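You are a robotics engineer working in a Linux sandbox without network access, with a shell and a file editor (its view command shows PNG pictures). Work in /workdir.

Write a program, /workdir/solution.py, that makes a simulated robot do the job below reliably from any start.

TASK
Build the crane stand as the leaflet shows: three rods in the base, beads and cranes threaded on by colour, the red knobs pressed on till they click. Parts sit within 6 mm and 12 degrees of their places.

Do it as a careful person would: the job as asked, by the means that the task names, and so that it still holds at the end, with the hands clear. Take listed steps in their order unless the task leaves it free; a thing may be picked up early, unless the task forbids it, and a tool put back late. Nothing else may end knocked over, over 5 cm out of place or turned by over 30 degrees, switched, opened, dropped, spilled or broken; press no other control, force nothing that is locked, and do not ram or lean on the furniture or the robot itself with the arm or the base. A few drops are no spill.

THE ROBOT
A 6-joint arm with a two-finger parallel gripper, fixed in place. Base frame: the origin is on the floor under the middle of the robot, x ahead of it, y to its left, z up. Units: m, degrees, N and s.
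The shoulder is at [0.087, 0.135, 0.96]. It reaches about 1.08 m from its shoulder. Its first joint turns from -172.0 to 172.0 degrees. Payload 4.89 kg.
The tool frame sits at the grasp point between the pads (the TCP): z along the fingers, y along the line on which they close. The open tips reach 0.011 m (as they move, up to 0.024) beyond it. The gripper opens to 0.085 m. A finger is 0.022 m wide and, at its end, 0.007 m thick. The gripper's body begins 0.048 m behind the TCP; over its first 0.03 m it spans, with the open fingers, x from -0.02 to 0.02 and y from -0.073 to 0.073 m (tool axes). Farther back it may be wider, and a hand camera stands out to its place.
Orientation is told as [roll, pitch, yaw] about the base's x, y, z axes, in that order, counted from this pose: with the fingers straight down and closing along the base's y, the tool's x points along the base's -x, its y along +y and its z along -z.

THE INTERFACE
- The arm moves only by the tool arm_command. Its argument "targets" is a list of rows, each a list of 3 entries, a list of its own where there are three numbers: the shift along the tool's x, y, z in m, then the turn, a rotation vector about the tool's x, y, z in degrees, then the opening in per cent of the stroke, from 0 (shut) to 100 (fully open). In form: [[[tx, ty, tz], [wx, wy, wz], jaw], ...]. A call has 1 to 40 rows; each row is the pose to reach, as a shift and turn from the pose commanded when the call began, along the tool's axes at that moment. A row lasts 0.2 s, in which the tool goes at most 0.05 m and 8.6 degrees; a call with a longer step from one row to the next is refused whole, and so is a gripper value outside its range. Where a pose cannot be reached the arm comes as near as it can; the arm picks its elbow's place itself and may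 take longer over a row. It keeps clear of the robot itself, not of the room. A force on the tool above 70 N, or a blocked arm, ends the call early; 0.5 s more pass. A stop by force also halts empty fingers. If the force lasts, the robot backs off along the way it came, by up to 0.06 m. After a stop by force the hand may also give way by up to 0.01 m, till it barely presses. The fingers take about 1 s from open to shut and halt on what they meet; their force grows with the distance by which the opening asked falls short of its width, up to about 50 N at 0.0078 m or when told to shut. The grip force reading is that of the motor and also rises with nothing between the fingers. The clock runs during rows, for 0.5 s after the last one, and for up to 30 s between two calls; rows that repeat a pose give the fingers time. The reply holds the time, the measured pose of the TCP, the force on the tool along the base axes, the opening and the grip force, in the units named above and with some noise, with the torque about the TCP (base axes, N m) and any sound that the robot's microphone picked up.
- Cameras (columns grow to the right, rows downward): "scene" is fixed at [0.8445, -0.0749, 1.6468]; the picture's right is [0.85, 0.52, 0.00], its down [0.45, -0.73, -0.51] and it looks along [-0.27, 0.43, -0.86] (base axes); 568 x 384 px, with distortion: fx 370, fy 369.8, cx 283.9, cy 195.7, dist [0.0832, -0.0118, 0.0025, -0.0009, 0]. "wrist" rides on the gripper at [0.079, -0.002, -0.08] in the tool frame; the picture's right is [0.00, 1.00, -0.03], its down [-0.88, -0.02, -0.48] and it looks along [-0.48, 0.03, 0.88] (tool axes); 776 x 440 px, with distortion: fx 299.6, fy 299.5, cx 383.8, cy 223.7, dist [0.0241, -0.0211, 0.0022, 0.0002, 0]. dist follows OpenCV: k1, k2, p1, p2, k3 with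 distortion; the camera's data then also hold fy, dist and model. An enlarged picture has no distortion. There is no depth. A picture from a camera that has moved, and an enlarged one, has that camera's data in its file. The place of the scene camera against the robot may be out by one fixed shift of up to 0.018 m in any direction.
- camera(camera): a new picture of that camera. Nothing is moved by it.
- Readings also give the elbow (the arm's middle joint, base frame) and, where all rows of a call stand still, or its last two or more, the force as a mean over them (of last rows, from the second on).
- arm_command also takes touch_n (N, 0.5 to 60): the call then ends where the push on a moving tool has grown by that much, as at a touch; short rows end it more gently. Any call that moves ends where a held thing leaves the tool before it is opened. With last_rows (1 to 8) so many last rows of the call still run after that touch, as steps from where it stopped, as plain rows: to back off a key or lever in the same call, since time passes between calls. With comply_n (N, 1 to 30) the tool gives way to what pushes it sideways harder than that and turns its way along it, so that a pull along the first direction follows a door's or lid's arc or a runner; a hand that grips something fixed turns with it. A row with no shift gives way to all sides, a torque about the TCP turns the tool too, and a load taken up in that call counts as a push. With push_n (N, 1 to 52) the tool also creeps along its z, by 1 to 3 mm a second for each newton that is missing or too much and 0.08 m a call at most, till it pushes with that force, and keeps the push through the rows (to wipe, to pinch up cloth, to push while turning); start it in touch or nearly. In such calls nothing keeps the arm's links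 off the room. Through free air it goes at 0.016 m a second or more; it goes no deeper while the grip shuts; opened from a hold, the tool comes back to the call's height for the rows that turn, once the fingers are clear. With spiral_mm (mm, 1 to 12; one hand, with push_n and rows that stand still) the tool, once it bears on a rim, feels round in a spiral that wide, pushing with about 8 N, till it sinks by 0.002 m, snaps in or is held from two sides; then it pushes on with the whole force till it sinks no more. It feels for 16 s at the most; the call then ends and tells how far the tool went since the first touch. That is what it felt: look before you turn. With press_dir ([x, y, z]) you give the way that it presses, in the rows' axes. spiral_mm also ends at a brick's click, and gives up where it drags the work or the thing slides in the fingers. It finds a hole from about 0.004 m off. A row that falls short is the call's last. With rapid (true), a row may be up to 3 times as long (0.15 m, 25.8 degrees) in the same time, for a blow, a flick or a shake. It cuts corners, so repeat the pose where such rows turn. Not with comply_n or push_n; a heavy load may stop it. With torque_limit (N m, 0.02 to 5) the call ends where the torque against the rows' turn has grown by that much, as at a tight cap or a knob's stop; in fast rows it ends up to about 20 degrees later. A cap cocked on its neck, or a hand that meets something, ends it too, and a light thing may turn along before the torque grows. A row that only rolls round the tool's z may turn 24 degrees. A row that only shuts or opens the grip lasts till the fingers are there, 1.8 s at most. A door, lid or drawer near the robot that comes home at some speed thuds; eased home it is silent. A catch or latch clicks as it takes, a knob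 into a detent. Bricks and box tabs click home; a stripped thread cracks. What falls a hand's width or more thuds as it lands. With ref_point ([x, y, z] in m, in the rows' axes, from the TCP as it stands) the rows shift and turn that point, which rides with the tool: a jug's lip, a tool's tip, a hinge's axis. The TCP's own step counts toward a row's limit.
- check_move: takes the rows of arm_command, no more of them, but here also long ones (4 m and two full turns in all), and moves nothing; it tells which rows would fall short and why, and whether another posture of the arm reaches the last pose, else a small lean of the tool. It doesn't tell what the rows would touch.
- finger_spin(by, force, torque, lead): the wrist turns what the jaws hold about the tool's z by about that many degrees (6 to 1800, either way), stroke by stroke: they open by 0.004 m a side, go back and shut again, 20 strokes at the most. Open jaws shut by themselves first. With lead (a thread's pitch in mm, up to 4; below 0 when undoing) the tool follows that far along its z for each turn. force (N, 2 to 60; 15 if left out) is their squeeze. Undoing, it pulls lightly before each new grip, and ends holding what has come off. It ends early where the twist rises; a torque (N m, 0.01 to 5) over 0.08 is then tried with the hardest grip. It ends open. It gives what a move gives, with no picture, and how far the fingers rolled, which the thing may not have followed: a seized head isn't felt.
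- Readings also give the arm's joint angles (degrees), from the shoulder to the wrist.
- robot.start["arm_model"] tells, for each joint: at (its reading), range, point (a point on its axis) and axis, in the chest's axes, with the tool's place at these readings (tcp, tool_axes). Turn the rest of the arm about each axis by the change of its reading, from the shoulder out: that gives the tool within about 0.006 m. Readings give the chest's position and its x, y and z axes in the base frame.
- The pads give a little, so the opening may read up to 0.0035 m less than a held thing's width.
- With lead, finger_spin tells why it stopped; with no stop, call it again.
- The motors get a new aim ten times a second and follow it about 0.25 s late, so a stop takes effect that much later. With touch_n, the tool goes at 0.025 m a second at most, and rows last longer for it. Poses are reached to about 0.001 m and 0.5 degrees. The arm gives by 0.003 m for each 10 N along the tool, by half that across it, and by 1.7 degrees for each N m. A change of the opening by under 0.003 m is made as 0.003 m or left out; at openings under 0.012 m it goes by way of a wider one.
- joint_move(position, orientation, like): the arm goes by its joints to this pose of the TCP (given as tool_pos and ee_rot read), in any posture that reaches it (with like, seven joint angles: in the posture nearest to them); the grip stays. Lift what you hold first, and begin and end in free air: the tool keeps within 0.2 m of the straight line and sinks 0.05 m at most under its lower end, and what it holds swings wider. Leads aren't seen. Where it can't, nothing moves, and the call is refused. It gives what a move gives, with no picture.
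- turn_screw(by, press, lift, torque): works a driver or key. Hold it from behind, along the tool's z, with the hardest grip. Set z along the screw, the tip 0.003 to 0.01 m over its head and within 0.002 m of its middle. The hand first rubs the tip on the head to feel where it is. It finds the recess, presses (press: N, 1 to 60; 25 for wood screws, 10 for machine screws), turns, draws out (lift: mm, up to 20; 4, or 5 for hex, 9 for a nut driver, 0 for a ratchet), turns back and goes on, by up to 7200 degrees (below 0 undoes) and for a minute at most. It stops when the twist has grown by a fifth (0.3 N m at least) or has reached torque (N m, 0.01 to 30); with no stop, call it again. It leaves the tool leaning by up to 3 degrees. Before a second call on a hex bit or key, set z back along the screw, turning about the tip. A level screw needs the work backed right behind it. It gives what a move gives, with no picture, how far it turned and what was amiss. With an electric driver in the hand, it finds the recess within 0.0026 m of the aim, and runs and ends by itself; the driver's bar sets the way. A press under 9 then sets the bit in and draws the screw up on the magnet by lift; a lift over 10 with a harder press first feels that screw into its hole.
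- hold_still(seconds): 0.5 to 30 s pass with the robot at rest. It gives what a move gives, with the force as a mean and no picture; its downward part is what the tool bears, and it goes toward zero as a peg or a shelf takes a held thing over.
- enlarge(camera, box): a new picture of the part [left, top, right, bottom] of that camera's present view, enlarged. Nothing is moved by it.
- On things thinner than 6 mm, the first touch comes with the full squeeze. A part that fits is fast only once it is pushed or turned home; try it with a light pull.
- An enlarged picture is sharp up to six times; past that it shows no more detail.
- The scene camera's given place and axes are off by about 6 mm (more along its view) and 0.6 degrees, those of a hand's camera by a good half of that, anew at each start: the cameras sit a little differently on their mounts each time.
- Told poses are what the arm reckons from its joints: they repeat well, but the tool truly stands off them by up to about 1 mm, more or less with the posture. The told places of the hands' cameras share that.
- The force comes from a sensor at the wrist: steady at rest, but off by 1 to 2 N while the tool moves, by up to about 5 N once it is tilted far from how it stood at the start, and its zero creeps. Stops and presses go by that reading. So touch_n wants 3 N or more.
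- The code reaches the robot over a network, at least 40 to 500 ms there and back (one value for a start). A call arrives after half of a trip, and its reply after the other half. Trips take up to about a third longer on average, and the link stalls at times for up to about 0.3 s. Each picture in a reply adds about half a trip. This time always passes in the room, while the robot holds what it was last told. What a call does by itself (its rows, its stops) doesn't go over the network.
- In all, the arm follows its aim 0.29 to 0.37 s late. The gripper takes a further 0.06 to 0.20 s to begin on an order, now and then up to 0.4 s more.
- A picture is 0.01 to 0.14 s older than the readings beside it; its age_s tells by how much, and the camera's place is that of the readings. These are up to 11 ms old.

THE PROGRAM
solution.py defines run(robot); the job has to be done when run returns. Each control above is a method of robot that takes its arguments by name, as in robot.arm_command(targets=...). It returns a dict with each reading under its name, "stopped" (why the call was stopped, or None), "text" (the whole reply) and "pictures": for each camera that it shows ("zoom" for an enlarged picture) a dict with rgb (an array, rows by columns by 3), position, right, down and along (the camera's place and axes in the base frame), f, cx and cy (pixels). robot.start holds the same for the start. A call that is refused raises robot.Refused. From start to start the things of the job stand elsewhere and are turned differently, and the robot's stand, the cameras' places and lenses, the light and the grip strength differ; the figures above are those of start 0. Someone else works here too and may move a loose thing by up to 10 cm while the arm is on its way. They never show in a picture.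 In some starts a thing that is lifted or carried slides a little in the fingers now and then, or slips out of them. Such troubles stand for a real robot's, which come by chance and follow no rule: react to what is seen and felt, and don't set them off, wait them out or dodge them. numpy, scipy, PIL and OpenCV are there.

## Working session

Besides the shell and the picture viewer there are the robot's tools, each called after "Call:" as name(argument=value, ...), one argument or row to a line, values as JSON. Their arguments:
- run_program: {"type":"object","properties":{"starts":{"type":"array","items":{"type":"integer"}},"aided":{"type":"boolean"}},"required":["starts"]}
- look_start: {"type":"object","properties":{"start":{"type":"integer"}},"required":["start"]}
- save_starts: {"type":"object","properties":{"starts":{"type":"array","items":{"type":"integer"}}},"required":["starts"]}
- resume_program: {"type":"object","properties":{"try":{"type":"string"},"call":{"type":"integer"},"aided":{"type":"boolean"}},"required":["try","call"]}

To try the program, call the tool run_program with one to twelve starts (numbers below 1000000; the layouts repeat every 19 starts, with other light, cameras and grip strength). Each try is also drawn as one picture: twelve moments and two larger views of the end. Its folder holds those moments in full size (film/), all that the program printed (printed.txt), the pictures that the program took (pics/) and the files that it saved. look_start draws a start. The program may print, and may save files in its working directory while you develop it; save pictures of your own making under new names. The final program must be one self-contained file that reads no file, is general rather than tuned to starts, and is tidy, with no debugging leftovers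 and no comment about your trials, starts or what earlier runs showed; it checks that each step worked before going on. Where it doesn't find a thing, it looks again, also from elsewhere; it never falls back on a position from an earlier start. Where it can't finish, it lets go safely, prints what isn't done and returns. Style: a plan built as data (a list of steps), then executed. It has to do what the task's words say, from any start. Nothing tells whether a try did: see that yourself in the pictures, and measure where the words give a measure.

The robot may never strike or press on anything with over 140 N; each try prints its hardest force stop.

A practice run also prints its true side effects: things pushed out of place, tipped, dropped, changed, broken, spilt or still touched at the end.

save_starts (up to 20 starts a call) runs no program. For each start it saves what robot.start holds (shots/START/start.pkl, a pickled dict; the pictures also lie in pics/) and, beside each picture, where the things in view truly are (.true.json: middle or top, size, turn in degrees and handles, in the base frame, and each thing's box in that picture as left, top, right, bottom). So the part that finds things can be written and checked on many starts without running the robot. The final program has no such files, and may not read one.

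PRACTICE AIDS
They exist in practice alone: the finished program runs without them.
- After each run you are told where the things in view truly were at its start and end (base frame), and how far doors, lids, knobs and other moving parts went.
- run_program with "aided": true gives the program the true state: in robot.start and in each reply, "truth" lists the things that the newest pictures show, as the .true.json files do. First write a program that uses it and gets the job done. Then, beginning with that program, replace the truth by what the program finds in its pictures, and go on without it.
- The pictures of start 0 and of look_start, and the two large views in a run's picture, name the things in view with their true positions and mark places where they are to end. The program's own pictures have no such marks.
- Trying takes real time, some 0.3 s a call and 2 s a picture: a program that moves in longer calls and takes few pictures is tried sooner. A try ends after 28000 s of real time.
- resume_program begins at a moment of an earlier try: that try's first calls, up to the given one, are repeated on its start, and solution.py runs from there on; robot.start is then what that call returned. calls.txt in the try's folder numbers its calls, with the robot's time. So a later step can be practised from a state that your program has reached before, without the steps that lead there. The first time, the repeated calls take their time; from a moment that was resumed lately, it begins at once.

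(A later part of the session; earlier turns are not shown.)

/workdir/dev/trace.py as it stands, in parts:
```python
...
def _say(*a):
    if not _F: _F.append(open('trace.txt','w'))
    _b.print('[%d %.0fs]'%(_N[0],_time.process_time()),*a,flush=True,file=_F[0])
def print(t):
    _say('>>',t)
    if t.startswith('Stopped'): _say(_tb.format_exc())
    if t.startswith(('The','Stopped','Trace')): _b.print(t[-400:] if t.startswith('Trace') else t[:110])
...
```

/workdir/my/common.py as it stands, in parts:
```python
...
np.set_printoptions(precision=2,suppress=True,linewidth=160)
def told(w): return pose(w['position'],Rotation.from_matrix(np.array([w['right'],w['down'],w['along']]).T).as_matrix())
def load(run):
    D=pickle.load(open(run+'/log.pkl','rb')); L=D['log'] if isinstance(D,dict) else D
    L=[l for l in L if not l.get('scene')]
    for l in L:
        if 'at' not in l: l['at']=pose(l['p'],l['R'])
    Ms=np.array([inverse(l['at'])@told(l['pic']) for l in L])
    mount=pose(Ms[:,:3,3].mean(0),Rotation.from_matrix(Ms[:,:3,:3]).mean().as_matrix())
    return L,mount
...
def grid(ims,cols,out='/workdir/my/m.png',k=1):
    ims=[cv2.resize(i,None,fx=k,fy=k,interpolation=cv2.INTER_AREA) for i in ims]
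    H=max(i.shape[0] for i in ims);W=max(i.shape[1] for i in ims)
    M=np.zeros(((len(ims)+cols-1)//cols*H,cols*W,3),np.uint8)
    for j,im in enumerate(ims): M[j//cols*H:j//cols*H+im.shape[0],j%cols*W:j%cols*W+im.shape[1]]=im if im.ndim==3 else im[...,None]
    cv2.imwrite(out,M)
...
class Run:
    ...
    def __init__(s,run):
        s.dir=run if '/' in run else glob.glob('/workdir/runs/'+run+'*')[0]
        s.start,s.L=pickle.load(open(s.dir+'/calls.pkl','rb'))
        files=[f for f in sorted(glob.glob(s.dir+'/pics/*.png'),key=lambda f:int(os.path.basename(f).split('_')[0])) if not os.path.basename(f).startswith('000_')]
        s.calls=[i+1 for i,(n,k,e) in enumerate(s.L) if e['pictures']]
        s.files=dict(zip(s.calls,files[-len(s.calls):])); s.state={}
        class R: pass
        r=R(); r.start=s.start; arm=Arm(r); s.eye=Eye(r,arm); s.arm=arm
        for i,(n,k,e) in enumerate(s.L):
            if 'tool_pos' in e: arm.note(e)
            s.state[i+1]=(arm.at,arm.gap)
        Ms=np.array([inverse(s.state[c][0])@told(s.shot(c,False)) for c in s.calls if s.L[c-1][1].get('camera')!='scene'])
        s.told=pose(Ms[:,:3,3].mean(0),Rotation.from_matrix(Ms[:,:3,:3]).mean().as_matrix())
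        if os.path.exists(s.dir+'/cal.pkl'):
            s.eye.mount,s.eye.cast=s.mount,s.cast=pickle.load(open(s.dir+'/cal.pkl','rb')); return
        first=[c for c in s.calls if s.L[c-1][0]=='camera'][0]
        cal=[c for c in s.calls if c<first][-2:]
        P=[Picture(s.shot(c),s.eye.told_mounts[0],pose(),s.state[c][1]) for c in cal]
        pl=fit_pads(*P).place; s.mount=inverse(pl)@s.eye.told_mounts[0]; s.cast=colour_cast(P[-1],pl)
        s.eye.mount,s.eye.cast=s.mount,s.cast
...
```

Call:
run_program(
  starts=[2083,2084,2085,2086,2087,2088,2089,2090,2091,2092,2093,2094],
)

```text
start 2083: the program ran to its end; ended at 1033 s after 463 calls; force stops 0; side effects: none; picture: runs/052_start2083/film.png
truly, at the start (base frame, m): slate crane base middle [0.595, 0.428, 0.761], turned -85.0 degrees; brass rod middle [0.869, 0.307, 0.829], turned -115.0 degrees; white paper bead middle [0.678, 0.212, 0.768], turned 37.0 degrees; small red crane middle [0.466, 0.849, 0.771], turned -93.0 degrees; white paper bead middle [0.822, 0.264, 0.768], turned 157.0 degrees; small blue crane middle [0.324, 0.694, 0.779], turned 45.0 degrees; brass rod middle [0.895, 0.276, 0.829], turned 109.0 degrees; white paper bead middle [0.752, 0.178, 0.768], turned 155.0 degrees; small yellow crane middle [0.408, 0.609, 0.779], turned 45.0 degrees; white paper bead middle [0.784, 0.207, 0.768], turned -130.0 degrees; small orange crane middle [0.336, 0.537, 0.779], turned 45.0 degrees; brass rod middle [0.924, 0.216, 0.829], turned 178.0 degrees; white paper bead middle [0.786, 0.11, 0.768], turned 136.0 degrees; small purple crane middle [0.48, 0.681, 0.779], turned 45.0 degrees; white paper bead middle [0.711, 0.111, 0.768], turned -21.0 degrees; small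 green crane middle [0.17, 0.677, 0.772], turned -156.0 degrees
truly, at the end (base frame, m): slate crane base middle [0.596, 0.428, 0.761], turned -85.0 degrees; white paper bead middle [0.596, 0.429, 0.846], turned 67.0 degrees; small red crane middle [0.586, 0.545, 0.825], turned -84.0 degrees; white paper bead middle [0.605, 0.311, 0.788], turned 159.0 degrees; small blue crane middle [0.586, 0.545, 0.883], turned -86.0 degrees; white paper bead middle [0.596, 0.427, 0.788], turned -174.0 degrees; small yellow crane middle [0.596, 0.428, 0.825], turned -85.0 degrees; white paper bead middle [0.586, 0.545, 0.846], turned -99.0 degrees; small orange crane middle [0.596, 0.428, 0.883], turned -85.0 degrees; white paper bead middle [0.605, 0.312, 0.846], turned 106.0 degrees; small purple crane middle [0.605, 0.311, 0.825], turned -85.0 degrees; white paper bead middle [0.585, 0.545, 0.788], turned 7.0 degrees; small green crane middle [0.606, 0.311, 0.883], turned -86.0 degrees; red end knob middle [0.586, 0.545, 0.903], turned 28.0 degrees; red end knob middle [0.596, 0.428, 0.903], turned 141.0 degrees; red end knob middle [0.605, 0.311, 0.903], turned -139.0 degrees
The crane stand is built.

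start 2084: the program ran to its end; ended at 887 s after 474 calls; force stops 0; side effects: none; picture: runs/052_start2084/film.png
truly, at the start (base frame, m): slate crane base middle [0.569, 0.34, 0.757], turned 23.0 degrees; brass rod middle [0.789, 0.161, 0.821], turned 117.0 degrees; white paper bead middle [0.701, 0.02, 0.763], turned 89.0 degrees; small red crane middle [0.436, 0.642, 0.774], turned 39.0 degrees; white paper bead middle [0.755, 0.157, 0.763], turned -130.0 degrees; small green crane middle [0.284, 0.52, 0.774], turned 39.0 degrees; brass rod middle [0.821, 0.156, 0.821], turned 79.0 degrees; white paper bead middle [0.769, -0.109, 0.763], turned 78.0 degrees; small yellow crane middle [0.432, 0.492, 0.774], turned 39.0 degrees; white paper bead middle [0.753, -0.046, 0.763], turned -77.0 degrees; small orange crane middle [0.356, 0.431, 0.774], turned 39.0 degrees; brass rod middle [0.872, 0.093, 0.821], turned 10.0 degrees; white paper bead middle [0.795, -0.068, 0.763], turned -166.0 degrees; small purple crane middle [0.507, 0.553, 0.774], turned 39.0 degrees; white paper bead middle [0.842, -0.037, 0.763], turned 176.0 degrees; small blue crane middle [0.36, 0.581, 0.774], turned 39.0 degrees
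truly, at the end (base frame, m): slate crane base middle [0.569, 0.34, 0.757], turned 23.0 degrees; white paper bead middle [0.672, 0.385, 0.838], turned 149.0 degrees; small red crane middle [0.466, 0.295, 0.818], turned 24.0 degrees; white paper bead middle [0.671, 0.385, 0.782], turned -128.0 degrees; small green crane middle [0.466, 0.295, 0.873], turned 23.0 degrees; white paper bead middle [0.569, 0.34, 0.838], turned 132.0 degrees; small yellow crane middle [0.569, 0.34, 0.818], turned 23.0 degrees; white paper bead middle [0.466, 0.295, 0.782], turned -45.0 degrees; small orange crane middle [0.569, 0.34, 0.873], turned 24.0 degrees; white paper bead middle [0.569, 0.34, 0.782], turned 170.0 degrees; small purple crane middle [0.671, 0.384, 0.818], turned 24.0 degrees; white paper bead middle [0.466, 0.295, 0.838], turned -167.0 degrees; small blue crane middle [0.671, 0.385, 0.873], turned 27.0 degrees; red end knob middle [0.569, 0.34, 0.892], turned -116.0 degrees; red end knob middle [0.672, 0.385, 0.892], turned 93.0 degrees; red end knob middle [0.466, 0.295, 0.892], turned 111.0 degrees
The crane stand is built.

start 2085: the program ran to its end; ended at 1113 s after 508 calls; force stops 0; side effects: none; picture: runs/052_start2085/film.png
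truly, at the start (base frame, m): slate crane base middle [0.659, 0.363, 0.761], turned 107.0 degrees; brass rod middle [0.883, 0.31, 0.825], turned -178.0 degrees; white paper bead middle [0.788, 0.09, 0.768], turned -9.0 degrees; small red crane middle [0.529, 0.812, 0.771], turned 43.0 degrees; white paper bead middle [0.828, 0.241, 0.768], turned 118.0 degrees; small green crane middle [0.316, 0.574, 0.779], turned 46.0 degrees; brass rod middle [0.933, 0.283, 0.825], turned 15.0 degrees; white paper bead middle [0.863, 0.159, 0.768], turned 12.0 degrees; small yellow crane middle [0.466, 0.565, 0.779], turned 46.0 degrees; white paper bead middle [0.879, 0.201, 0.768], turned -150.0 degrees; small orange crane middle [0.399, 0.496, 0.779], turned 46.0 degrees; brass rod middle [0.98, 0.233, 0.825], turned 78.0 degrees; white paper bead middle [0.806, 0.204, 0.768], turned -137.0 degrees; small blue crane middle [0.383, 0.644, 0.779], turned 46.0 degrees; white paper bead middle [0.966, 0.162, 0.768], turned -77.0 degrees; small purple crane middle [0.614, 0.745, 0.771], turned 152.0 degrees
truly, at the end (base frame, m): slate crane base middle [0.66, 0.363, 0.761], turned 107.0 degrees; white paper bead middle [0.628, 0.47, 0.787], turned 16.0 degrees; small red crane middle [0.627, 0.47, 0.822], turned -72.0 degrees; white paper bead middle [0.692, 0.256, 0.787], turned 143.0 degrees; small green crane middle [0.627, 0.47, 0.877], turned -73.0 degrees; white paper bead middle [0.628, 0.47, 0.842], turned -40.0 degrees; small yellow crane middle [0.66, 0.363, 0.822], turned -74.0 degrees; white paper bead middle [0.659, 0.363, 0.787], turned -7.0 degrees; small orange crane middle [0.66, 0.364, 0.877], turned -73.0 degrees; white paper bead middle [0.66, 0.363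, 0.842], turned -79.0 degrees; small blue crane middle [0.693, 0.256, 0.822], turned -73.0 degrees; white paper bead middle [0.693, 0.256, 0.842], turned -76.0 degrees; small purple crane middle [0.692, 0.256, 0.877], turned -74.0 degrees; red end knob middle [0.627, 0.47, 0.896], turned 42.0 degrees; red end knob middle [0.693, 0.256, 0.896], turned 107.0 degrees; red end knob middle [0.66, 0.363, 0.896], turned -147.0 degrees
put the bead (middle): it slipped out of the fingers
put the bead (right): it is not where it was seen
The crane stand is built.

start 2086: the program ran to its end; ended at 1055 s after 510 calls; force stops 0; side effects: bead board was pushed out of place; picture: runs/052_start2086/film.png
truly, at the start (base frame, m): slate crane base middle [0.63, 0.366, 0.747], turned -140.0 degrees; brass rod middle [0.818, 0.328, 0.812], turned 122.0 degrees; white paper bead middle [0.702, 0.235, 0.754], turned -88.0 degrees; small red crane middle [0.415, 0.722, 0.765], turned 46.0 degrees; white paper bead middle [0.788, 0.297, 0.754], turned -56.0 degrees; small blue crane middle [0.346, 0.652, 0.765], turned 46.0 degrees; brass rod middle [0.871, 0.261, 0.812], turned -7.0 degrees; white paper bead middle [0.756, 0.175, 0.754], turned 0.0 degrees; small yellow crane middle [0.428, 0.572, 0.765], turned 46.0 degrees; white paper bead middle [0.701, 0.134, 0.754], turned 18.0 degrees; small purple crane middle [0.528, 0.768, 0.757], turned 36.0 degrees; brass rod middle [0.929, 0.217, 0.812], turned 68.0 degrees; white paper bead middle [0.774, 0.247, 0.754], turned 74.0 degrees; small orange crane middle [0.36, 0.503, 0.765], turned 46.0 degrees; white paper bead middle [0.871, 0.237, 0.754], turned -86.0 degrees; small green crane middle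 [0.278, 0.583, 0.765], turned 46.0 degrees
truly, at the end (base frame, m): slate crane base middle [0.63, 0.366, 0.747], turned -140.0 degrees; white paper bead middle [0.631, 0.366, 0.828], turned -92.0 degrees; small red crane middle [0.716, 0.439, 0.809], turned -139.0 degrees; white paper bead middle [0.63, 0.366, 0.773], turned -43.0 degrees; small blue crane middle [0.717, 0.439, 0.864], turned -140.0 degrees; white paper bead middle [0.545, 0.293, 0.773], turned 45.0 degrees; small yellow crane middle [0.63, 0.366, 0.809], turned -140.0 degrees; white paper bead middle [0.716, 0.439, 0.773], turned 34.0 degrees; small purple crane middle [0.63, 0.366, 0.864], turned -140.0 degrees; white paper bead middle [0.717, 0.439, 0.828], turned 98.0 degrees; small orange crane middle [0.544, 0.293, 0.809], turned -140.0 degrees; white paper bead middle [0.544, 0.293, 0.828], turned -54.0 degrees; small green crane middle [0.545, 0.293, 0.864], turned -140.0 degrees; red end knob middle [0.63, 0.366, 0.883], turned -140.0 degrees; red end knob middle [0.716, 0.439, 0.883], turned 110.0 degrees; red end knob middle [0.545, 0.293, 0.883], turned 26.0 degrees
put the bead (right): it slipped out of the fingers
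put the blue crane (left): it slipped out of the fingers
put the knob (left): it is not where it was seen
The crane stand is built.

start 2087: the program ran to its end; ended at 944 s after 466 calls; force stops 0; side effects: none; picture: runs/052_start2087/film.png
truly, at the start (base frame, m): slate crane base middle [0.596, 0.529, 0.748], turned 49.0 degrees; brass rod middle [0.896, 0.333, 0.811], turned 0.0 degrees; white paper bead middle [0.727, 0.208, 0.755], turned 152.0 degrees; small red crane middle [0.562, 0.838, 0.758], turned 124.0 degrees; white paper bead middle [0.815, 0.359, 0.747], turned 95.0 degrees; small green crane middle [0.254, 0.701, 0.758], turned 146.0 degrees; brass rod middle [0.924, 0.323, 0.811], turned 54.0 degrees; white paper bead middle [0.773, 0.177, 0.755], turned -88.0 degrees; small yellow crane middle [0.473, 0.635, 0.765], turned 51.0 degrees; white paper bead middle [0.9, 0.249, 0.755], turned -155.0 degrees; small orange crane middle [0.413, 0.561, 0.765], turned 51.0 degrees; brass rod middle [0.984, 0.255, 0.811], turned -159.0 degrees; white paper bead middle [0.843, 0.128, 0.755], turned -88.0 degrees; small purple crane middle [0.532, 0.709, 0.765], turned 51.0 degrees; white paper bead middle [0.9, 0.147, 0.755], turned -22.0 degrees; small blue crane middle [0.324, 0.762, 0.76], turned -78.0 degrees
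truly, at the end (base frame, m): slate crane base middle [0.596, 0.529, 0.748], turned 49.0 degrees; white paper bead middle [0.596, 0.529, 0.828], turned -178.0 degrees; small red crane middle [0.524, 0.446, 0.808], turned 47.0 degrees; white paper bead middle [0.669, 0.612, 0.773], turned 83.0 degrees; small green crane middle [0.524, 0.447, 0.862], turned 49.0 degrees; white paper bead middle [0.524, 0.447, 0.828], turned -58.0 degrees; small yellow crane middle [0.595, 0.529, 0.808], turned 49.0 degrees; white paper bead middle [0.669, 0.613, 0.828], turned -93.0 degrees; small orange crane middle [0.595, 0.529, 0.862], turned 49.0 degrees; white paper bead middle [0.523, 0.447, 0.773], turned -56.0 degrees; small purple crane middle [0.668, 0.612, 0.808], turned 50.0 degrees; white paper bead middle [0.596, 0.53, 0.773], turned 1.0 degrees; small blue crane middle [0.669, 0.613, 0.862], turned 45.0 degrees; red end knob middle [0.596, 0.529, 0.881], turned -52.0 degrees; red end knob middle [0.524, 0.447, 0.882], turned 57.0 degrees; red end knob middle [0.668, 0.612, 0.881], turned 84.0 degrees
The crane stand is built.

start 2088: the program ran to its end; ended at 870 s after 463 calls; force stops 0; side effects: none; picture: runs/052_start2088/film.png
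truly, at the start (base frame, m): slate crane base middle [0.553, 0.465, 0.748], turned -20.0 degrees; brass rod middle [0.77, 0.326, 0.815], turned -83.0 degrees; white paper bead middle [0.765, 0.117, 0.755], turned -55.0 degrees; small red crane middle [0.35, 0.787, 0.766], turned 40.0 degrees; white paper bead middle [0.735, 0.342, 0.755], turned -130.0 degrees; small green crane middle [0.196, 0.656, 0.766], turned 40.0 degrees; brass rod middle [0.827, 0.327, 0.815], turned 100.0 degrees; white paper bead middle [0.705, 0.206, 0.755], turned -79.0 degrees; small yellow crane middle [0.35, 0.631, 0.766], turned 40.0 degrees; white paper bead middle [0.657, 0.211, 0.755], turned -59.0 degrees; small orange crane middle [0.273, 0.565, 0.766], turned 40.0 degrees; brass rod middle [0.865, 0.279, 0.815], turned -14.0 degrees; white paper bead middle [0.613, 0.142, 0.755], turned -135.0 degrees; small purple crane middle [0.427, 0.696, 0.766], turned 40.0 degrees; white paper bead middle [0.844, 0.189, 0.755], turned -111.0 degrees; small blue crane middle [0.273, 0.722, 0.766], turned 40.0 degrees
truly, at the end (base frame, m): slate crane base middle [0.553, 0.465, 0.748], turned -20.0 degrees; white paper bead middle [0.663, 0.425, 0.832], turned 19.0 degrees; small red crane middle [0.443, 0.507, 0.812], turned -20.0 degrees; white paper bead middle [0.553, 0.466, 0.774], turned -124.0 degrees; small green crane middle [0.444, 0.507, 0.869], turned -20.0 degrees; white paper bead middle [0.553, 0.466, 0.832], turned -20.0 degrees; small yellow crane middle [0.553, 0.466, 0.812], turned -21.0 degrees; white paper bead middle [0.443, 0.506, 0.832], turned -44.0 degrees; small orange crane middle [0.553, 0.466, 0.869], turned -21.0 degrees; white paper bead middle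 [0.443, 0.507, 0.774], turned -89.0 degrees; small purple crane middle [0.663, 0.425, 0.812], turned -20.0 degrees; white paper bead middle [0.664, 0.424, 0.774], turned -94.0 degrees; small blue crane middle [0.663, 0.425, 0.869], turned -21.0 degrees; red end knob middle [0.663, 0.425, 0.889], turned -148.0 degrees; red end knob middle [0.553, 0.466, 0.889], turned 159.0 degrees; red end knob middle [0.443, 0.507, 0.889], turned 60.0 degrees
The crane stand is built.

start 2089: the program ran to its end; ended at 993 s after 481 calls; force stops 0; side effects: none; picture: runs/052_start2089/film.png
truly, at the start (base frame, m): slate crane base middle [0.691, 0.451, 0.754], turned -88.0 degrees; brass rod middle [0.921, 0.334, 0.818], turned -56.0 degrees; white paper bead middle [0.753, 0.24, 0.753], turned 99.0 degrees; small red crane middle [0.513, 0.79, 0.772], turned 49.0 degrees; white paper bead middle [0.839, 0.321, 0.753], turned 157.0 degrees; small blue crane middle [0.449, 0.718, 0.772], turned 49.0 degrees; brass rod middle [0.955, 0.306, 0.818], turned 47.0 degrees; white paper bead middle [0.856, 0.194, 0.761], turned 94.0 degrees; small yellow crane middle [0.535, 0.644, 0.772], turned 49.0 degrees; white paper bead middle [0.844, 0.226, 0.761], turned 46.0 degrees; small orange crane middle [0.471, 0.571, 0.772], turned 49.0 degrees; brass rod middle [1.006, 0.219, 0.818], turned 173.0 degrees; white paper bead middle [0.75, 0.164, 0.761], turned -38.0 degrees; small green crane middle [0.317, 0.693, 0.766], turned 165.0 degrees; white paper bead middle [0.807, 0.136, 0.761], turned 87.0 degrees; small purple crane middle [0.598, 0.716, 0.772], turned 49.0 degrees
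truly, at the end (base frame, m): slate crane base middle [0.691, 0.451, 0.754], turned -88.0 degrees; white paper bead middle [0.696, 0.34, 0.78], turned 83.0 degrees; small red crane middle [0.687, 0.562, 0.815], turned -87.0 degrees; white paper bead middle [0.688, 0.562, 0.78], turned 174.0 degrees; small blue crane middle [0.687, 0.562, 0.87], turned -88.0 degrees; brass rod middle [0.695, 0.34, 0.818], turned 47.0 degrees; white paper bead middle [0.695, 0.34, 0.834], turned 47.0 degrees; small yellow crane middle [0.691, 0.451, 0.815], turned -88.0 degrees; white paper bead middle [0.692, 0.452, 0.834], turned 106.0 degrees; small orange crane middle [0.691, 0.451, 0.87], turned -89.0 degrees; brass rod middle [0.691, 0.451, 0.818], turned -158.0 degrees; white paper bead middle [0.692, 0.451, 0.78], turned -3.0 degrees; small green crane middle [0.695, 0.34, 0.815], turned -90.0 degrees; white paper bead middle [0.687, 0.562, 0.834], turned 95.0 degrees; small purple crane middle [0.695, 0.34, 0.87], turned -86.0 degrees; red end knob middle [0.691, 0.452, 0.89], turned 170.0 degrees
The crane stand is built.

start 2090: the program ran to its end; ended at 973 s after 482 calls; force stops 0; side effects: none; picture: runs/052_start2090/film.png
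truly, at the start (base frame, m): slate crane base middle [0.603, 0.394, 0.754], turned -49.0 degrees; brass rod middle [0.834, 0.298, 0.822], turned -14.0 degrees; white paper bead middle [0.732, 0.181, 0.761], turned -123.0 degrees; small red crane middle [0.49, 0.753, 0.764], turned -126.0 degrees; white paper bead middle [0.725, 0.106, 0.761], turned 120.0 degrees; small purple crane middle [0.431, 0.646, 0.772], turned 47.0 degrees; brass rod middle [0.88, 0.265, 0.822], turned 66.0 degrees; white paper bead middle [0.799, 0.14, 0.761], turned -20.0 degrees; small yellow crane middle [0.361, 0.571, 0.772], turned 47.0 degrees; white paper bead middle [0.785, 0.221, 0.761], turned 8.0 degrees; small orange crane middle [0.292, 0.496, 0.772], turned 47.0 degrees; brass rod middle [0.93, 0.249, 0.822], turned 76.0 degrees; white paper bead middle [0.815, 0.106, 0.761], turned -147.0 degrees; small blue crane middle [0.273, 0.652, 0.772], turned 47.0 degrees; white paper bead middle [0.898, 0.152, 0.761], turned -79.0 degrees; small green crane middle [0.204, 0.577, 0.772], turned 47.0 degrees
truly, at the end (base frame, m): slate crane base middle [0.603, 0.394, 0.754], turned -49.0 degrees; white paper bead middle [0.681, 0.306, 0.839], turned -152.0 degrees; small red crane middle [0.524, 0.483, 0.818], turned -48.0 degrees; white paper bead middle [0.603, 0.395, 0.781], turned 143.0 degrees; small purple crane middle [0.525, 0.482, 0.876], turned -49.0 degrees; white paper bead middle [0.681, 0.306, 0.781], turned 28.0 degrees; small yellow crane middle [0.603, 0.394, 0.818], turned -49.0 degrees; white paper bead middle [0.603, 0.394, 0.839], turned -6.0 degrees; small orange crane middle [0.603, 0.394, 0.876], turned -49.0 degrees; white paper bead middle [0.525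, 0.483, 0.839], turned -151.0 degrees; small blue crane middle [0.681, 0.306, 0.818], turned -48.0 degrees; white paper bead middle [0.524, 0.483, 0.781], turned -46.0 degrees; small green crane middle [0.681, 0.306, 0.876], turned -48.0 degrees; red end knob middle [0.525, 0.483, 0.896], turned -116.0 degrees; red end knob middle [0.681, 0.306, 0.896], turned 175.0 degrees; red end knob middle [0.603, 0.394, 0.896], turned 171.0 degrees
The crane stand is built.

start 2091: the program ran to its end; ended at 869 s after 465 calls; force stops 0; side effects: none; picture: runs/052_start2091/film.png
truly, at the start (base frame, m): slate crane base middle [0.569, 0.378, 0.748], turned 129.0 degrees; brass rod middle [0.796, 0.257, 0.814], turned -78.0 degrees; white paper bead middle [0.693, 0.158, 0.754], turned -28.0 degrees; small red crane middle [0.411, 0.729, 0.766], turned 39.0 degrees; white paper bead middle [0.732, 0.096, 0.754], turned 114.0 degrees; small blue crane middle [0.333, 0.667, 0.766], turned 39.0 degrees; brass rod middle [0.811, 0.234, 0.814], turned 96.0 degrees; white paper bead middle [0.746, -0.001, 0.754], turned -127.0 degrees; small yellow crane middle [0.407, 0.575, 0.766], turned 39.0 degrees; white paper bead middle [0.764, 0.188, 0.754], turned 160.0 degrees; small orange crane middle [0.328, 0.512, 0.766], turned 39.0 degrees; brass rod middle [0.875, 0.178, 0.814], turned -148.0 degrees; white paper bead middle [0.626, 0.067, 0.754], turned 83.0 degrees; small green crane middle [0.255, 0.604, 0.766], turned 39.0 degrees; white paper bead middle [0.795, 0.081, 0.754], turned 90.0 degrees; small purple crane middle [0.485, 0.637, 0.766], turned 39.0 degrees
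truly, at the end (base frame, m): slate crane base middle [0.569, 0.378, 0.748], turned 129.0 degrees; white paper bead middle [0.641, 0.288, 0.831], turned -27.0 degrees; small red crane middle [0.497, 0.468, 0.811], turned -51.0 degrees; white paper bead middle [0.569, 0.378, 0.831], turned 140.0 degrees; small blue crane middle [0.496, 0.468, 0.868], turned -51.0 degrees; white paper bead middle [0.496, 0.468, 0.774], turned -86.0 degrees; small yellow crane middle [0.569, 0.378, 0.811], turned -52.0 degrees; white paper bead middle [0.641, 0.287, 0.774], turned 145.0 degrees; small orange crane middle [0.569, 0.378, 0.868], turned -51.0 degrees; white paper bead middle [0.497, 0.468, 0.831], turned 113.0 degrees; small green crane middle [0.642, 0.287, 0.811], turned -51.0 degrees; white paper bead middle [0.569, 0.378, 0.774], turned 134.0 degrees; small purple crane middle [0.642, 0.288, 0.868], turned -52.0 degrees; red end knob middle [0.497, 0.468, 0.887], turned 148.0 degrees; red end knob middle [0.641, 0.287, 0.887], turned -133.0 degrees; red end knob middle [0.569, 0.378, 0.887], turned -105.0 degrees
The crane stand is built.

start 2092: the program ran to its end; ended at 1091 s after 517 calls; force stops 0; side effects: none; picture: runs/052_start2092/film.png
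truly, at the start (base frame, m): slate crane base middle [0.595, 0.422, 0.762], turned 63.0 degrees; brass rod middle [0.848, 0.279, 0.825], turned -81.0 degrees; white paper bead middle [0.698, 0.135, 0.768], turned 47.0 degrees; small red crane middle [0.42, 0.721, 0.779], turned 44.0 degrees; white paper bead middle [0.779, 0.302, 0.761], turned -150.0 degrees; small purple crane middle [0.497, 0.64, 0.779], turned 44.0 degrees; brass rod middle [0.877, 0.215, 0.825], turned -51.0 degrees; white paper bead middle [0.763, 0.088, 0.768], turned -158.0 degrees; small yellow crane middle [0.428, 0.574, 0.779], turned 44.0 degrees; white paper bead middle [0.824, 0.143, 0.768], turned -85.0 degrees; small orange crane middle [0.359, 0.509, 0.779], turned 44.0 degrees; brass rod middle [0.947, 0.18, 0.825], turned 164.0 degrees; white paper bead middle [0.778, 0.065, 0.768], turned 6.0 degrees; small blue crane middle [0.351, 0.655, 0.779], turned 44.0 degrees; white paper bead middle [0.711, 0.096, 0.768], turned 19.0 degrees; small green crane middle [0.187, 0.622, 0.772], turned 104.0 degrees
truly, at the end (base frame, m): slate crane base middle [0.595, 0.422, 0.762], turned 63.0 degrees; white paper bead middle [0.545, 0.325, 0.787], turned 48.0 degrees; small red crane middle [0.646, 0.52, 0.822], turned -117.0 degrees; white paper bead middle [0.647, 0.52, 0.787], turned -142.0 degrees; small purple crane middle [0.646, 0.52, 0.876], turned -117.0 degrees; white paper bead middle [0.596, 0.423, 0.841], turned -77.0 degrees; small yellow crane middle [0.595, 0.422, 0.822], turned -118.0 degrees; white paper bead middle [0.646, 0.52, 0.841], turned -100.0 degrees; small orange crane middle [0.596, 0.423, 0.876], turned -120.0 degrees; white paper bead middle [0.545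, 0.325, 0.841], turned 22.0 degrees; small blue crane middle [0.545, 0.324, 0.822], turned -117.0 degrees; white paper bead middle [0.596, 0.423, 0.787], turned 53.0 degrees; small green crane middle [0.545, 0.325, 0.876], turned -116.0 degrees; red end knob middle [0.596, 0.422, 0.895], turned -17.0 degrees; red end knob middle [0.646, 0.52, 0.895], turned 104.0 degrees; red end knob middle [0.545, 0.325, 0.895], turned -105.0 degrees
put the rod (right): it is not seen in its place
The crane stand is built.

start 2093: the program ran to its end; ended at 938 s after 474 calls; force stops 0; side effects: none; picture: runs/052_start2093/film.png
truly, at the start (base frame, m): slate crane base middle [0.595, 0.5, 0.748], turned -41.0 degrees; brass rod middle [0.852, 0.355, 0.813], turned 28.0 degrees; white paper bead middle [0.732, 0.285, 0.755], turned -152.0 degrees; small red crane middle [0.395, 0.801, 0.766], turned 35.0 degrees; white paper bead middle [0.76, 0.35, 0.747], turned -159.0 degrees; small blue crane middle [0.315, 0.745, 0.766], turned 35.0 degrees; brass rod middle [0.887, 0.307, 0.813], turned -81.0 degrees; white paper bead middle [0.807, 0.251, 0.755], turned 11.0 degrees; small yellow crane middle [0.382, 0.651, 0.766], turned 35.0 degrees; white paper bead middle [0.722, 0.222, 0.755], turned 116.0 degrees; small purple crane middle [0.461, 0.707, 0.766], turned 35.0 degrees; brass rod middle [0.961, 0.288, 0.813], turned 165.0 degrees; white paper bead middle [0.89, 0.154, 0.755], turned -33.0 degrees; small orange crane middle [0.261, 0.634, 0.766], turned 121.0 degrees; white paper bead middle [0.841, 0.237, 0.755], turned -22.0 degrees; small green crane middle [0.2, 0.677, 0.766], turned -61.0 degrees
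truly, at the end (base frame, m): slate crane base middle [0.596, 0.5, 0.748], turned -41.0 degrees; white paper bead middle [0.681, 0.426, 0.774], turned -133.0 degrees; small red crane middle [0.511, 0.573, 0.81], turned -40.0 degrees; white paper bead middle [0.596, 0.499, 0.774], turned -135.0 degrees; small blue crane middle [0.51, 0.574, 0.865], turned -41.0 degrees; white paper bead middle [0.51, 0.574, 0.829], turned 40.0 degrees; small yellow crane middle [0.596, 0.499, 0.81], turned -40.0 degrees; white paper bead middle [0.596, 0.5, 0.829], turned 142.0 degrees; small purple crane middle [0.595, 0.5, 0.865], turned -41.0 degrees; white paper bead middle [0.51, 0.573, 0.774], turned 26.0 degrees; small orange crane middle [0.682, 0.426, 0.81], turned -40.0 degrees; white paper bead middle [0.681, 0.426, 0.829], turned -23.0 degrees; small green crane middle [0.681, 0.426, 0.865], turned -41.0 degrees; red end knob middle [0.681, 0.426, 0.885], turned 125.0 degrees; red end knob middle [0.596, 0.5, 0.885], turned 62.0 degrees; red end knob middle [0.51, 0.573, 0.885], turned -146.0 degrees
The crane stand is built.

start 2094: the program ran to its end; ended at 903 s after 488 calls; force stops 0; side effects: none; picture: runs/052_start2094/film.png
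truly, at the start (base frame, m): slate crane base middle [0.24, 0.646, 0.764], turned 54.0 degrees; brass rod middle [0.524, 0.763, 0.83], turned -84.0 degrees; white paper bead middle [0.461, 0.56, 0.77], turned 24.0 degrees; small red crane middle [-0.086, 0.769, 0.782], turned 85.0 degrees; white paper bead middle [0.488, 0.674, 0.77], turned -41.0 degrees; small purple crane middle [0.03, 0.758, 0.782], turned 85.0 degrees; brass rod middle [0.578, 0.743, 0.83], turned -144.0 degrees; white paper bead middle [0.571, 0.596, 0.77], turned -154.0 degrees; small yellow crane middle [0.021, 0.659, 0.782], turned 85.0 degrees; white paper bead middle [0.544, 0.602, 0.77], turned 81.0 degrees; small blue crane middle [-0.096, 0.67, 0.782], turned 85.0 degrees; brass rod middle [0.63, 0.706, 0.83], turned -90.0 degrees; white paper bead middle [0.519, 0.536, 0.77], turned -148.0 degrees; small green crane middle [-0.19, 0.52, 0.776], turned 121.0 degrees; white paper bead middle [0.646, 0.59, 0.77], turned -26.0 degrees; small orange crane middle [0.011, 0.56, 0.782], turned 85.0 degrees
truly, at the end (base frame, m): slate crane base middle [0.24, 0.646, 0.764], turned 54.0 degrees; white paper bead middle [0.173, 0.553, 0.79], turned 10.0 degrees; small red crane middle [0.173, 0.553, 0.827], turned 54.0 degrees; white paper bead middle [0.307, 0.74, 0.847], turned -110.0 degrees; small purple crane middle [0.173, 0.553, 0.883], turned 54.0 degrees; white paper bead middle [0.174, 0.553, 0.847], turned -153.0 degrees; small yellow crane middle [0.241, 0.646, 0.827], turned 54.0 degrees; white paper bead middle [0.308, 0.74, 0.79], turned 129.0 degrees; small blue crane middle [0.241, 0.647, 0.883], turned 54.0 degrees; white paper bead middle [0.241, 0.646, 0.79],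 turned -173.0 degrees; small green crane middle [0.308, 0.739, 0.826], turned 57.0 degrees; white paper bead middle [0.241, 0.647, 0.847], turned -29.0 degrees; small orange crane middle [0.308, 0.739, 0.883], turned 55.0 degrees; red end knob middle [0.174, 0.553, 0.904], turned 164.0 degrees; red end knob middle [0.308, 0.74, 0.903], turned 75.0 degrees; red end knob middle [0.241, 0.647, 0.904], turned -56.0 degrees
put the bead (right): it is not where it was seen
The crane stand is built.
```

View /workdir/runs/052_start2086/film.png

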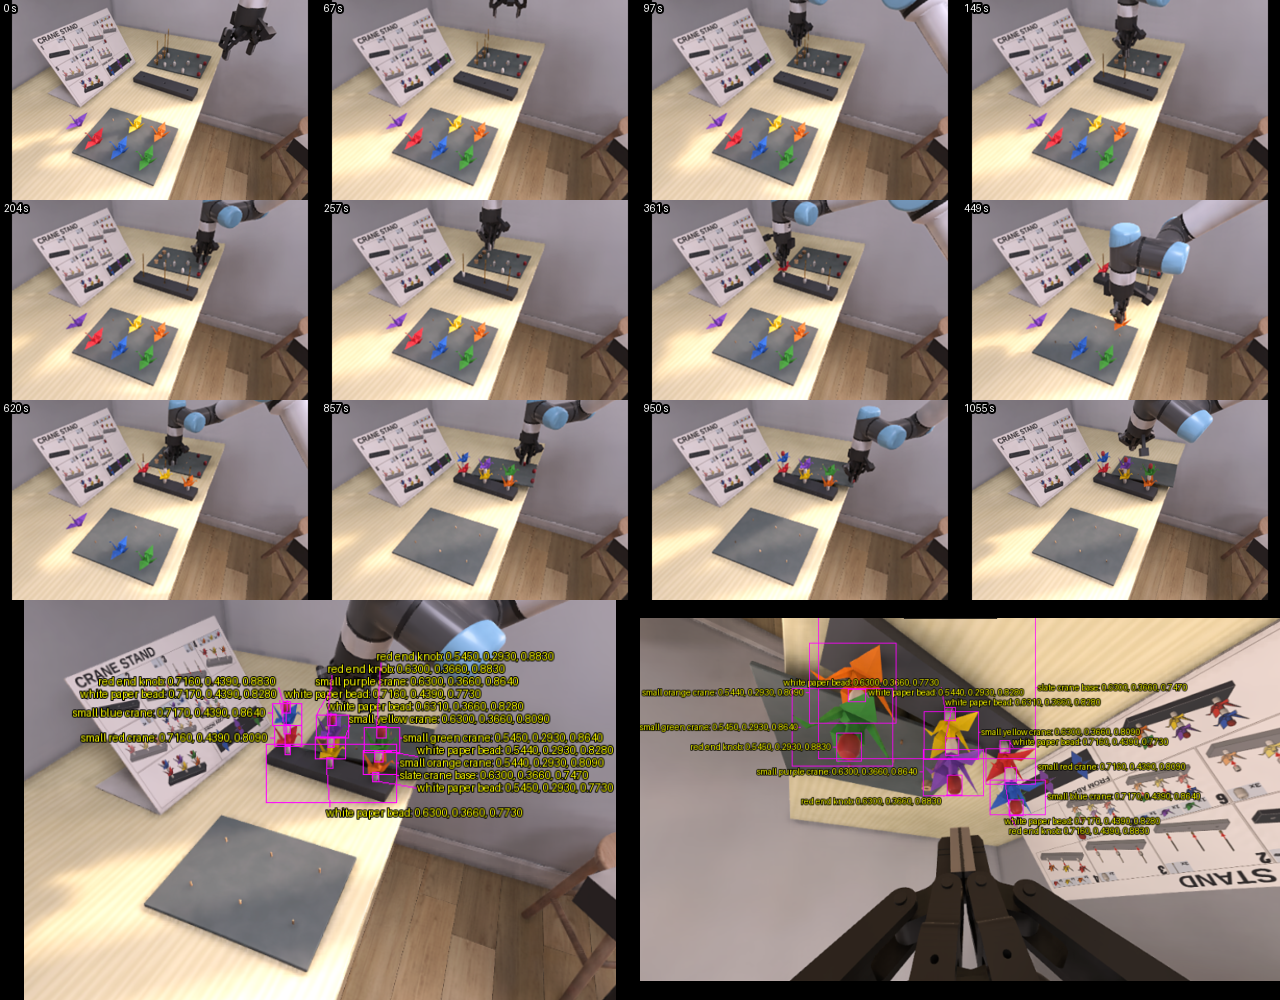

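View /workdir/runs/052_start2089/film.png

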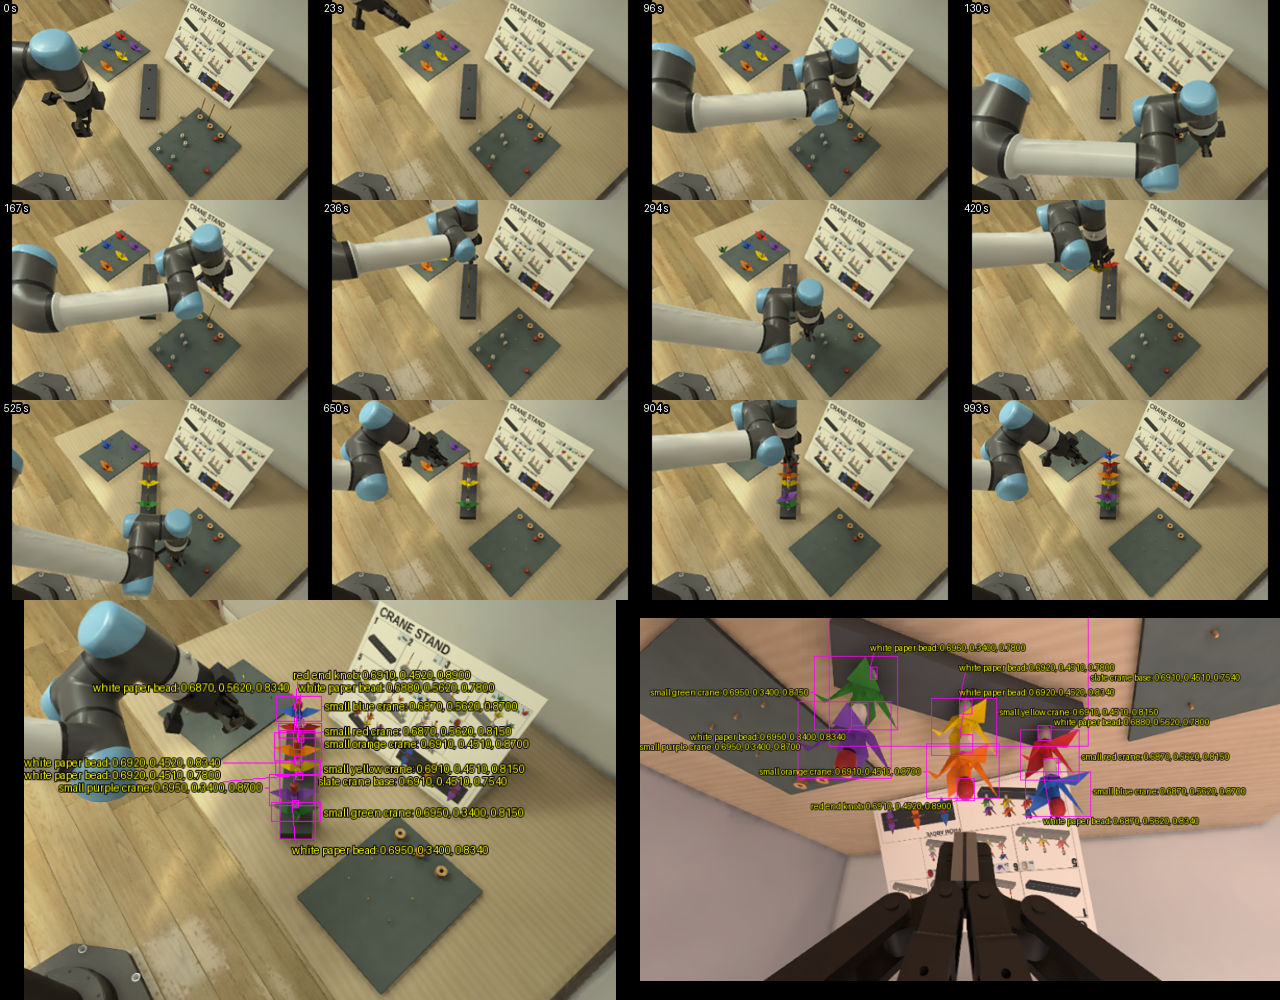

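```bash
cd /workdir/my && cat > b86.py <<'E'
from common import *
d='/workdir/runs/052_start2086'
calls=[l.split() for l in open(d+'/calls.txt') if l[0].isdigit()]
pc=[(int(c[0]),float(c[1])) for c in calls if c[3] in('enlarge','camera')]
files=[f for f in sorted(glob.glob(d+'/pics/*.png'),key=lambda f:int(os.path.basename(f).split('_')[0])) if not os.path.basename(f).startswith('000_')]
print(len(pc),len(files)); files=files[-len(pc):]
ims=[]
for (c,t),f in zip(pc,files):
    if 595<t<875:
        j=json.load(open(f[:-3]+'json')); print('%d@%.0f(%.2f %.2f)'%(c,t,*j['position'][:2]),end=' ')
        if t<640 or t>800:
            im=cv2.imread(f); cv2.putText(im,'%d %.0fs'%(c,t),(5,55),0,2,(255,0,255),4); ims.append(im)
grid(ims,6,k=.3)
E
python b86.py
```

```text
163 163
282@596(0.61 0.10) 285@612(0.73 0.20) 287@614(0.71 0.27) 293@632(0.49 0.24) 295@634(0.47 0.31) 296@635(0.47 0.31) 298@636(0.47 0.31) 304@650(0.47 0.31) 306@655(0.51 0.54) 307@655(0.51 0.54) 308@656(0.51 0.54) 310@659(0.42 0.41) 311@659(0.42 0.41) 312@660(0.42 0.41) 315@667(0.33 0.58) 317@669(0.28 0.62) 325@690(0.26 0.54) 327@694(0.41 0.55) 329@698(0.46 0.41) 332@714(0.50 0.52) 334@716(0.52 0.59) 340@736(0.64 0.42) 342@739(0.69 0.37) 343@739(0.69 0.37) 345@741(0.69 0.37) 351@752(0.69 0.37) 354@758(0.52 0.66) 356@760(0.49 0.70) 362@780(0.66 0.44) 364@782(0.70 0.38) 365@783(0.70 0.38) 367@784(0.70 0.38) 373@796(0.70 0.38) 376@806(0.26 0.51) 378@808(0.21 0.56) 384@828(0.57 0.36) 386@831(0.62 0.31) 387@831(0.62 0.31) 389@833(0.62 0.31) 395@844(0.62 0.30) 398@855(0.58 0.20) 400@857(0.58 0.13) 403@863(0.48 0.25) 405@866(0.59 0.16) 407@870(0.54 0.01) 
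```

View /workdir/my/m.png

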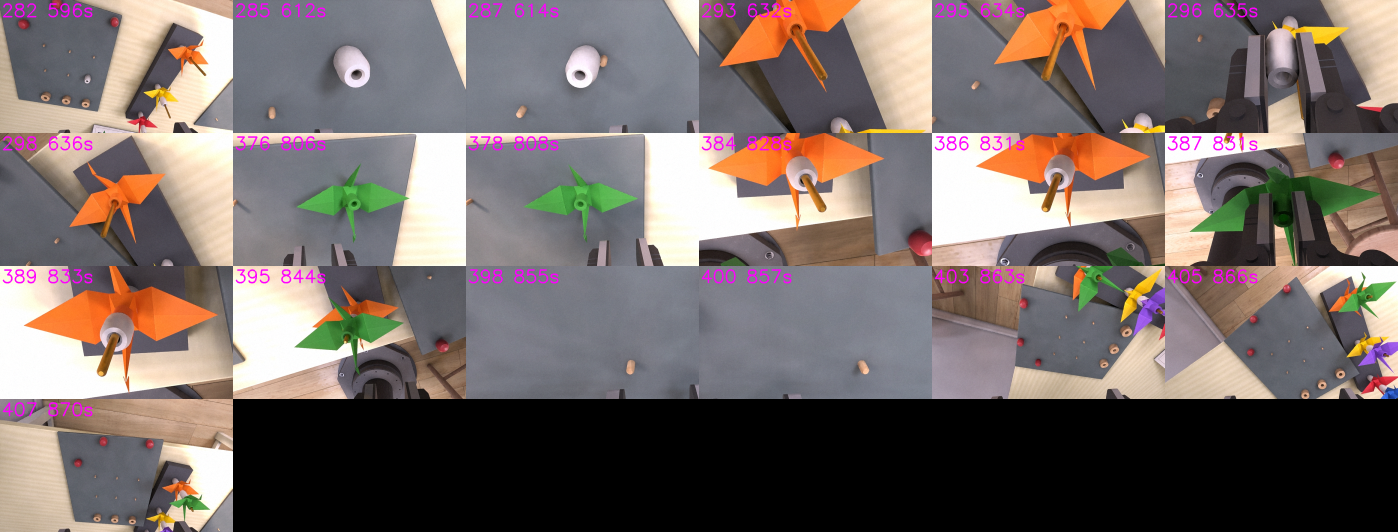

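```bash
cd /workdir && cp solution.py /tmp/final_052.py && sed -n '283,294p' runs/052_start2086/calls.txt && cat > solution.py <<'E'
import cv2
def show(r):
    print(r['tool_pos'], r['ee_rot'], r.get('mean force', r['force']), r['finger_gap'], r['grip_force'], r.get('heard'), r.get('stopped'))
def run(robot):
    show(robot.start)
    a=robot.camera(camera='wrist')['pictures']['wrist']['rgb']
    b=robot.enlarge(camera='scene',box=[230,50,430,190])['pictures']['zoom']['rgb']
    b=cv2.resize(b,(int(b.shape[1]*440/b.shape[0]),440))
    cv2.imwrite('look.png',cv2.hconcat([a,b])[:,:,::-1])
E
```

```text
283 608.2 s arm_command
284 611.5 s arm_command
285 611.8 s enlarge
286 613.6 s arm_command
287 613.9 s enlarge
288 616.5 s arm_command
289 619.6 s arm_command
290 625.7 s arm_command
291 628.8 s arm_command
292 631.9 s arm_command
293 632.2 s enlarge
294 634.2 s arm_command
```

Call:
resume_program(
  try="052_start2086",
  call=291,
)

```text
start 2086: the program ran to its end; ended at 630 s after 2 calls; force stops 0; side effects: bead board is still touched; crane bead12 is still touched; bead board was pushed out of place; picture: runs/053_start2086/film.png
truly, at the start (base frame, m): slate crane base middle [0.63, 0.366, 0.747], turned -140.0 degrees; brass rod middle [0.818, 0.328, 0.812], turned 122.0 degrees; white paper bead middle [0.702, 0.235, 0.754], turned -88.0 degrees; small red crane middle [0.415, 0.722, 0.765], turned 46.0 degrees; white paper bead middle [0.788, 0.297, 0.754], turned -56.0 degrees; small blue crane middle [0.346, 0.652, 0.765], turned 46.0 degrees; brass rod middle [0.871, 0.261, 0.812], turned -7.0 degrees; white paper bead middle [0.756, 0.175, 0.754], turned 0.0 degrees; small yellow crane middle [0.428, 0.572,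 0.765], turned 46.0 degrees; white paper bead middle [0.701, 0.134, 0.754], turned 18.0 degrees; small purple crane middle [0.528, 0.768, 0.757], turned 36.0 degrees; brass rod middle [0.929, 0.217, 0.812], turned 68.0 degrees; white paper bead middle [0.774, 0.247, 0.754], turned 74.0 degrees; small orange crane middle [0.36, 0.503, 0.765], turned 46.0 degrees; white paper bead middle [0.871, 0.237, 0.754], turned -86.0 degrees; small green crane middle [0.278, 0.583, 0.765], turned 46.0 degrees
truly, at the end (base frame, m): slate crane base middle [0.63, 0.366, 0.747], turned -140.0 degrees; brass rod middle [0.716, 0.439, 0.812], turned 136.0 degrees; white paper bead middle [0.631, 0.366, 0.828], turned -92.0 degrees; small red crane middle [0.716, 0.439, 0.809], turned -139.0 degrees; white paper bead middle [0.631, 0.366, 0.773], turned -43.0 degrees; small blue crane middle [0.346, 0.652, 0.765], turned 46.0 degrees; brass rod middle [0.63, 0.366, 0.812], turned -4.0 degrees; white paper bead middle [0.545, 0.293, 0.773], turned 45.0 degrees; small yellow crane middle [0.63, 0.366, 0.809], turned -140.0 degrees; white paper bead middle [0.716, 0.439, 0.773], turned 34.0 degrees; small purple crane middle [0.528, 0.768, 0.757], turned 36.0 degrees; brass rod middle [0.545, 0.293, 0.812], turned 85.0 degrees; white paper bead middle [0.717, 0.439, 0.828], turned 98.0 degrees; small orange crane middle [0.544, 0.293, 0.809], turned -140.0 degrees; white paper bead middle [0.68, 0.268, 0.772], turned -63.0 degrees; small green crane middle [0.278, 0.583, 0.765], turned 46.0 degrees
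[0.6808, 0.269, 0.7882] [-0.1, -0.2, 15.0] [0.3, -0.8, -1.5] 0.0181 27.5 None None
```

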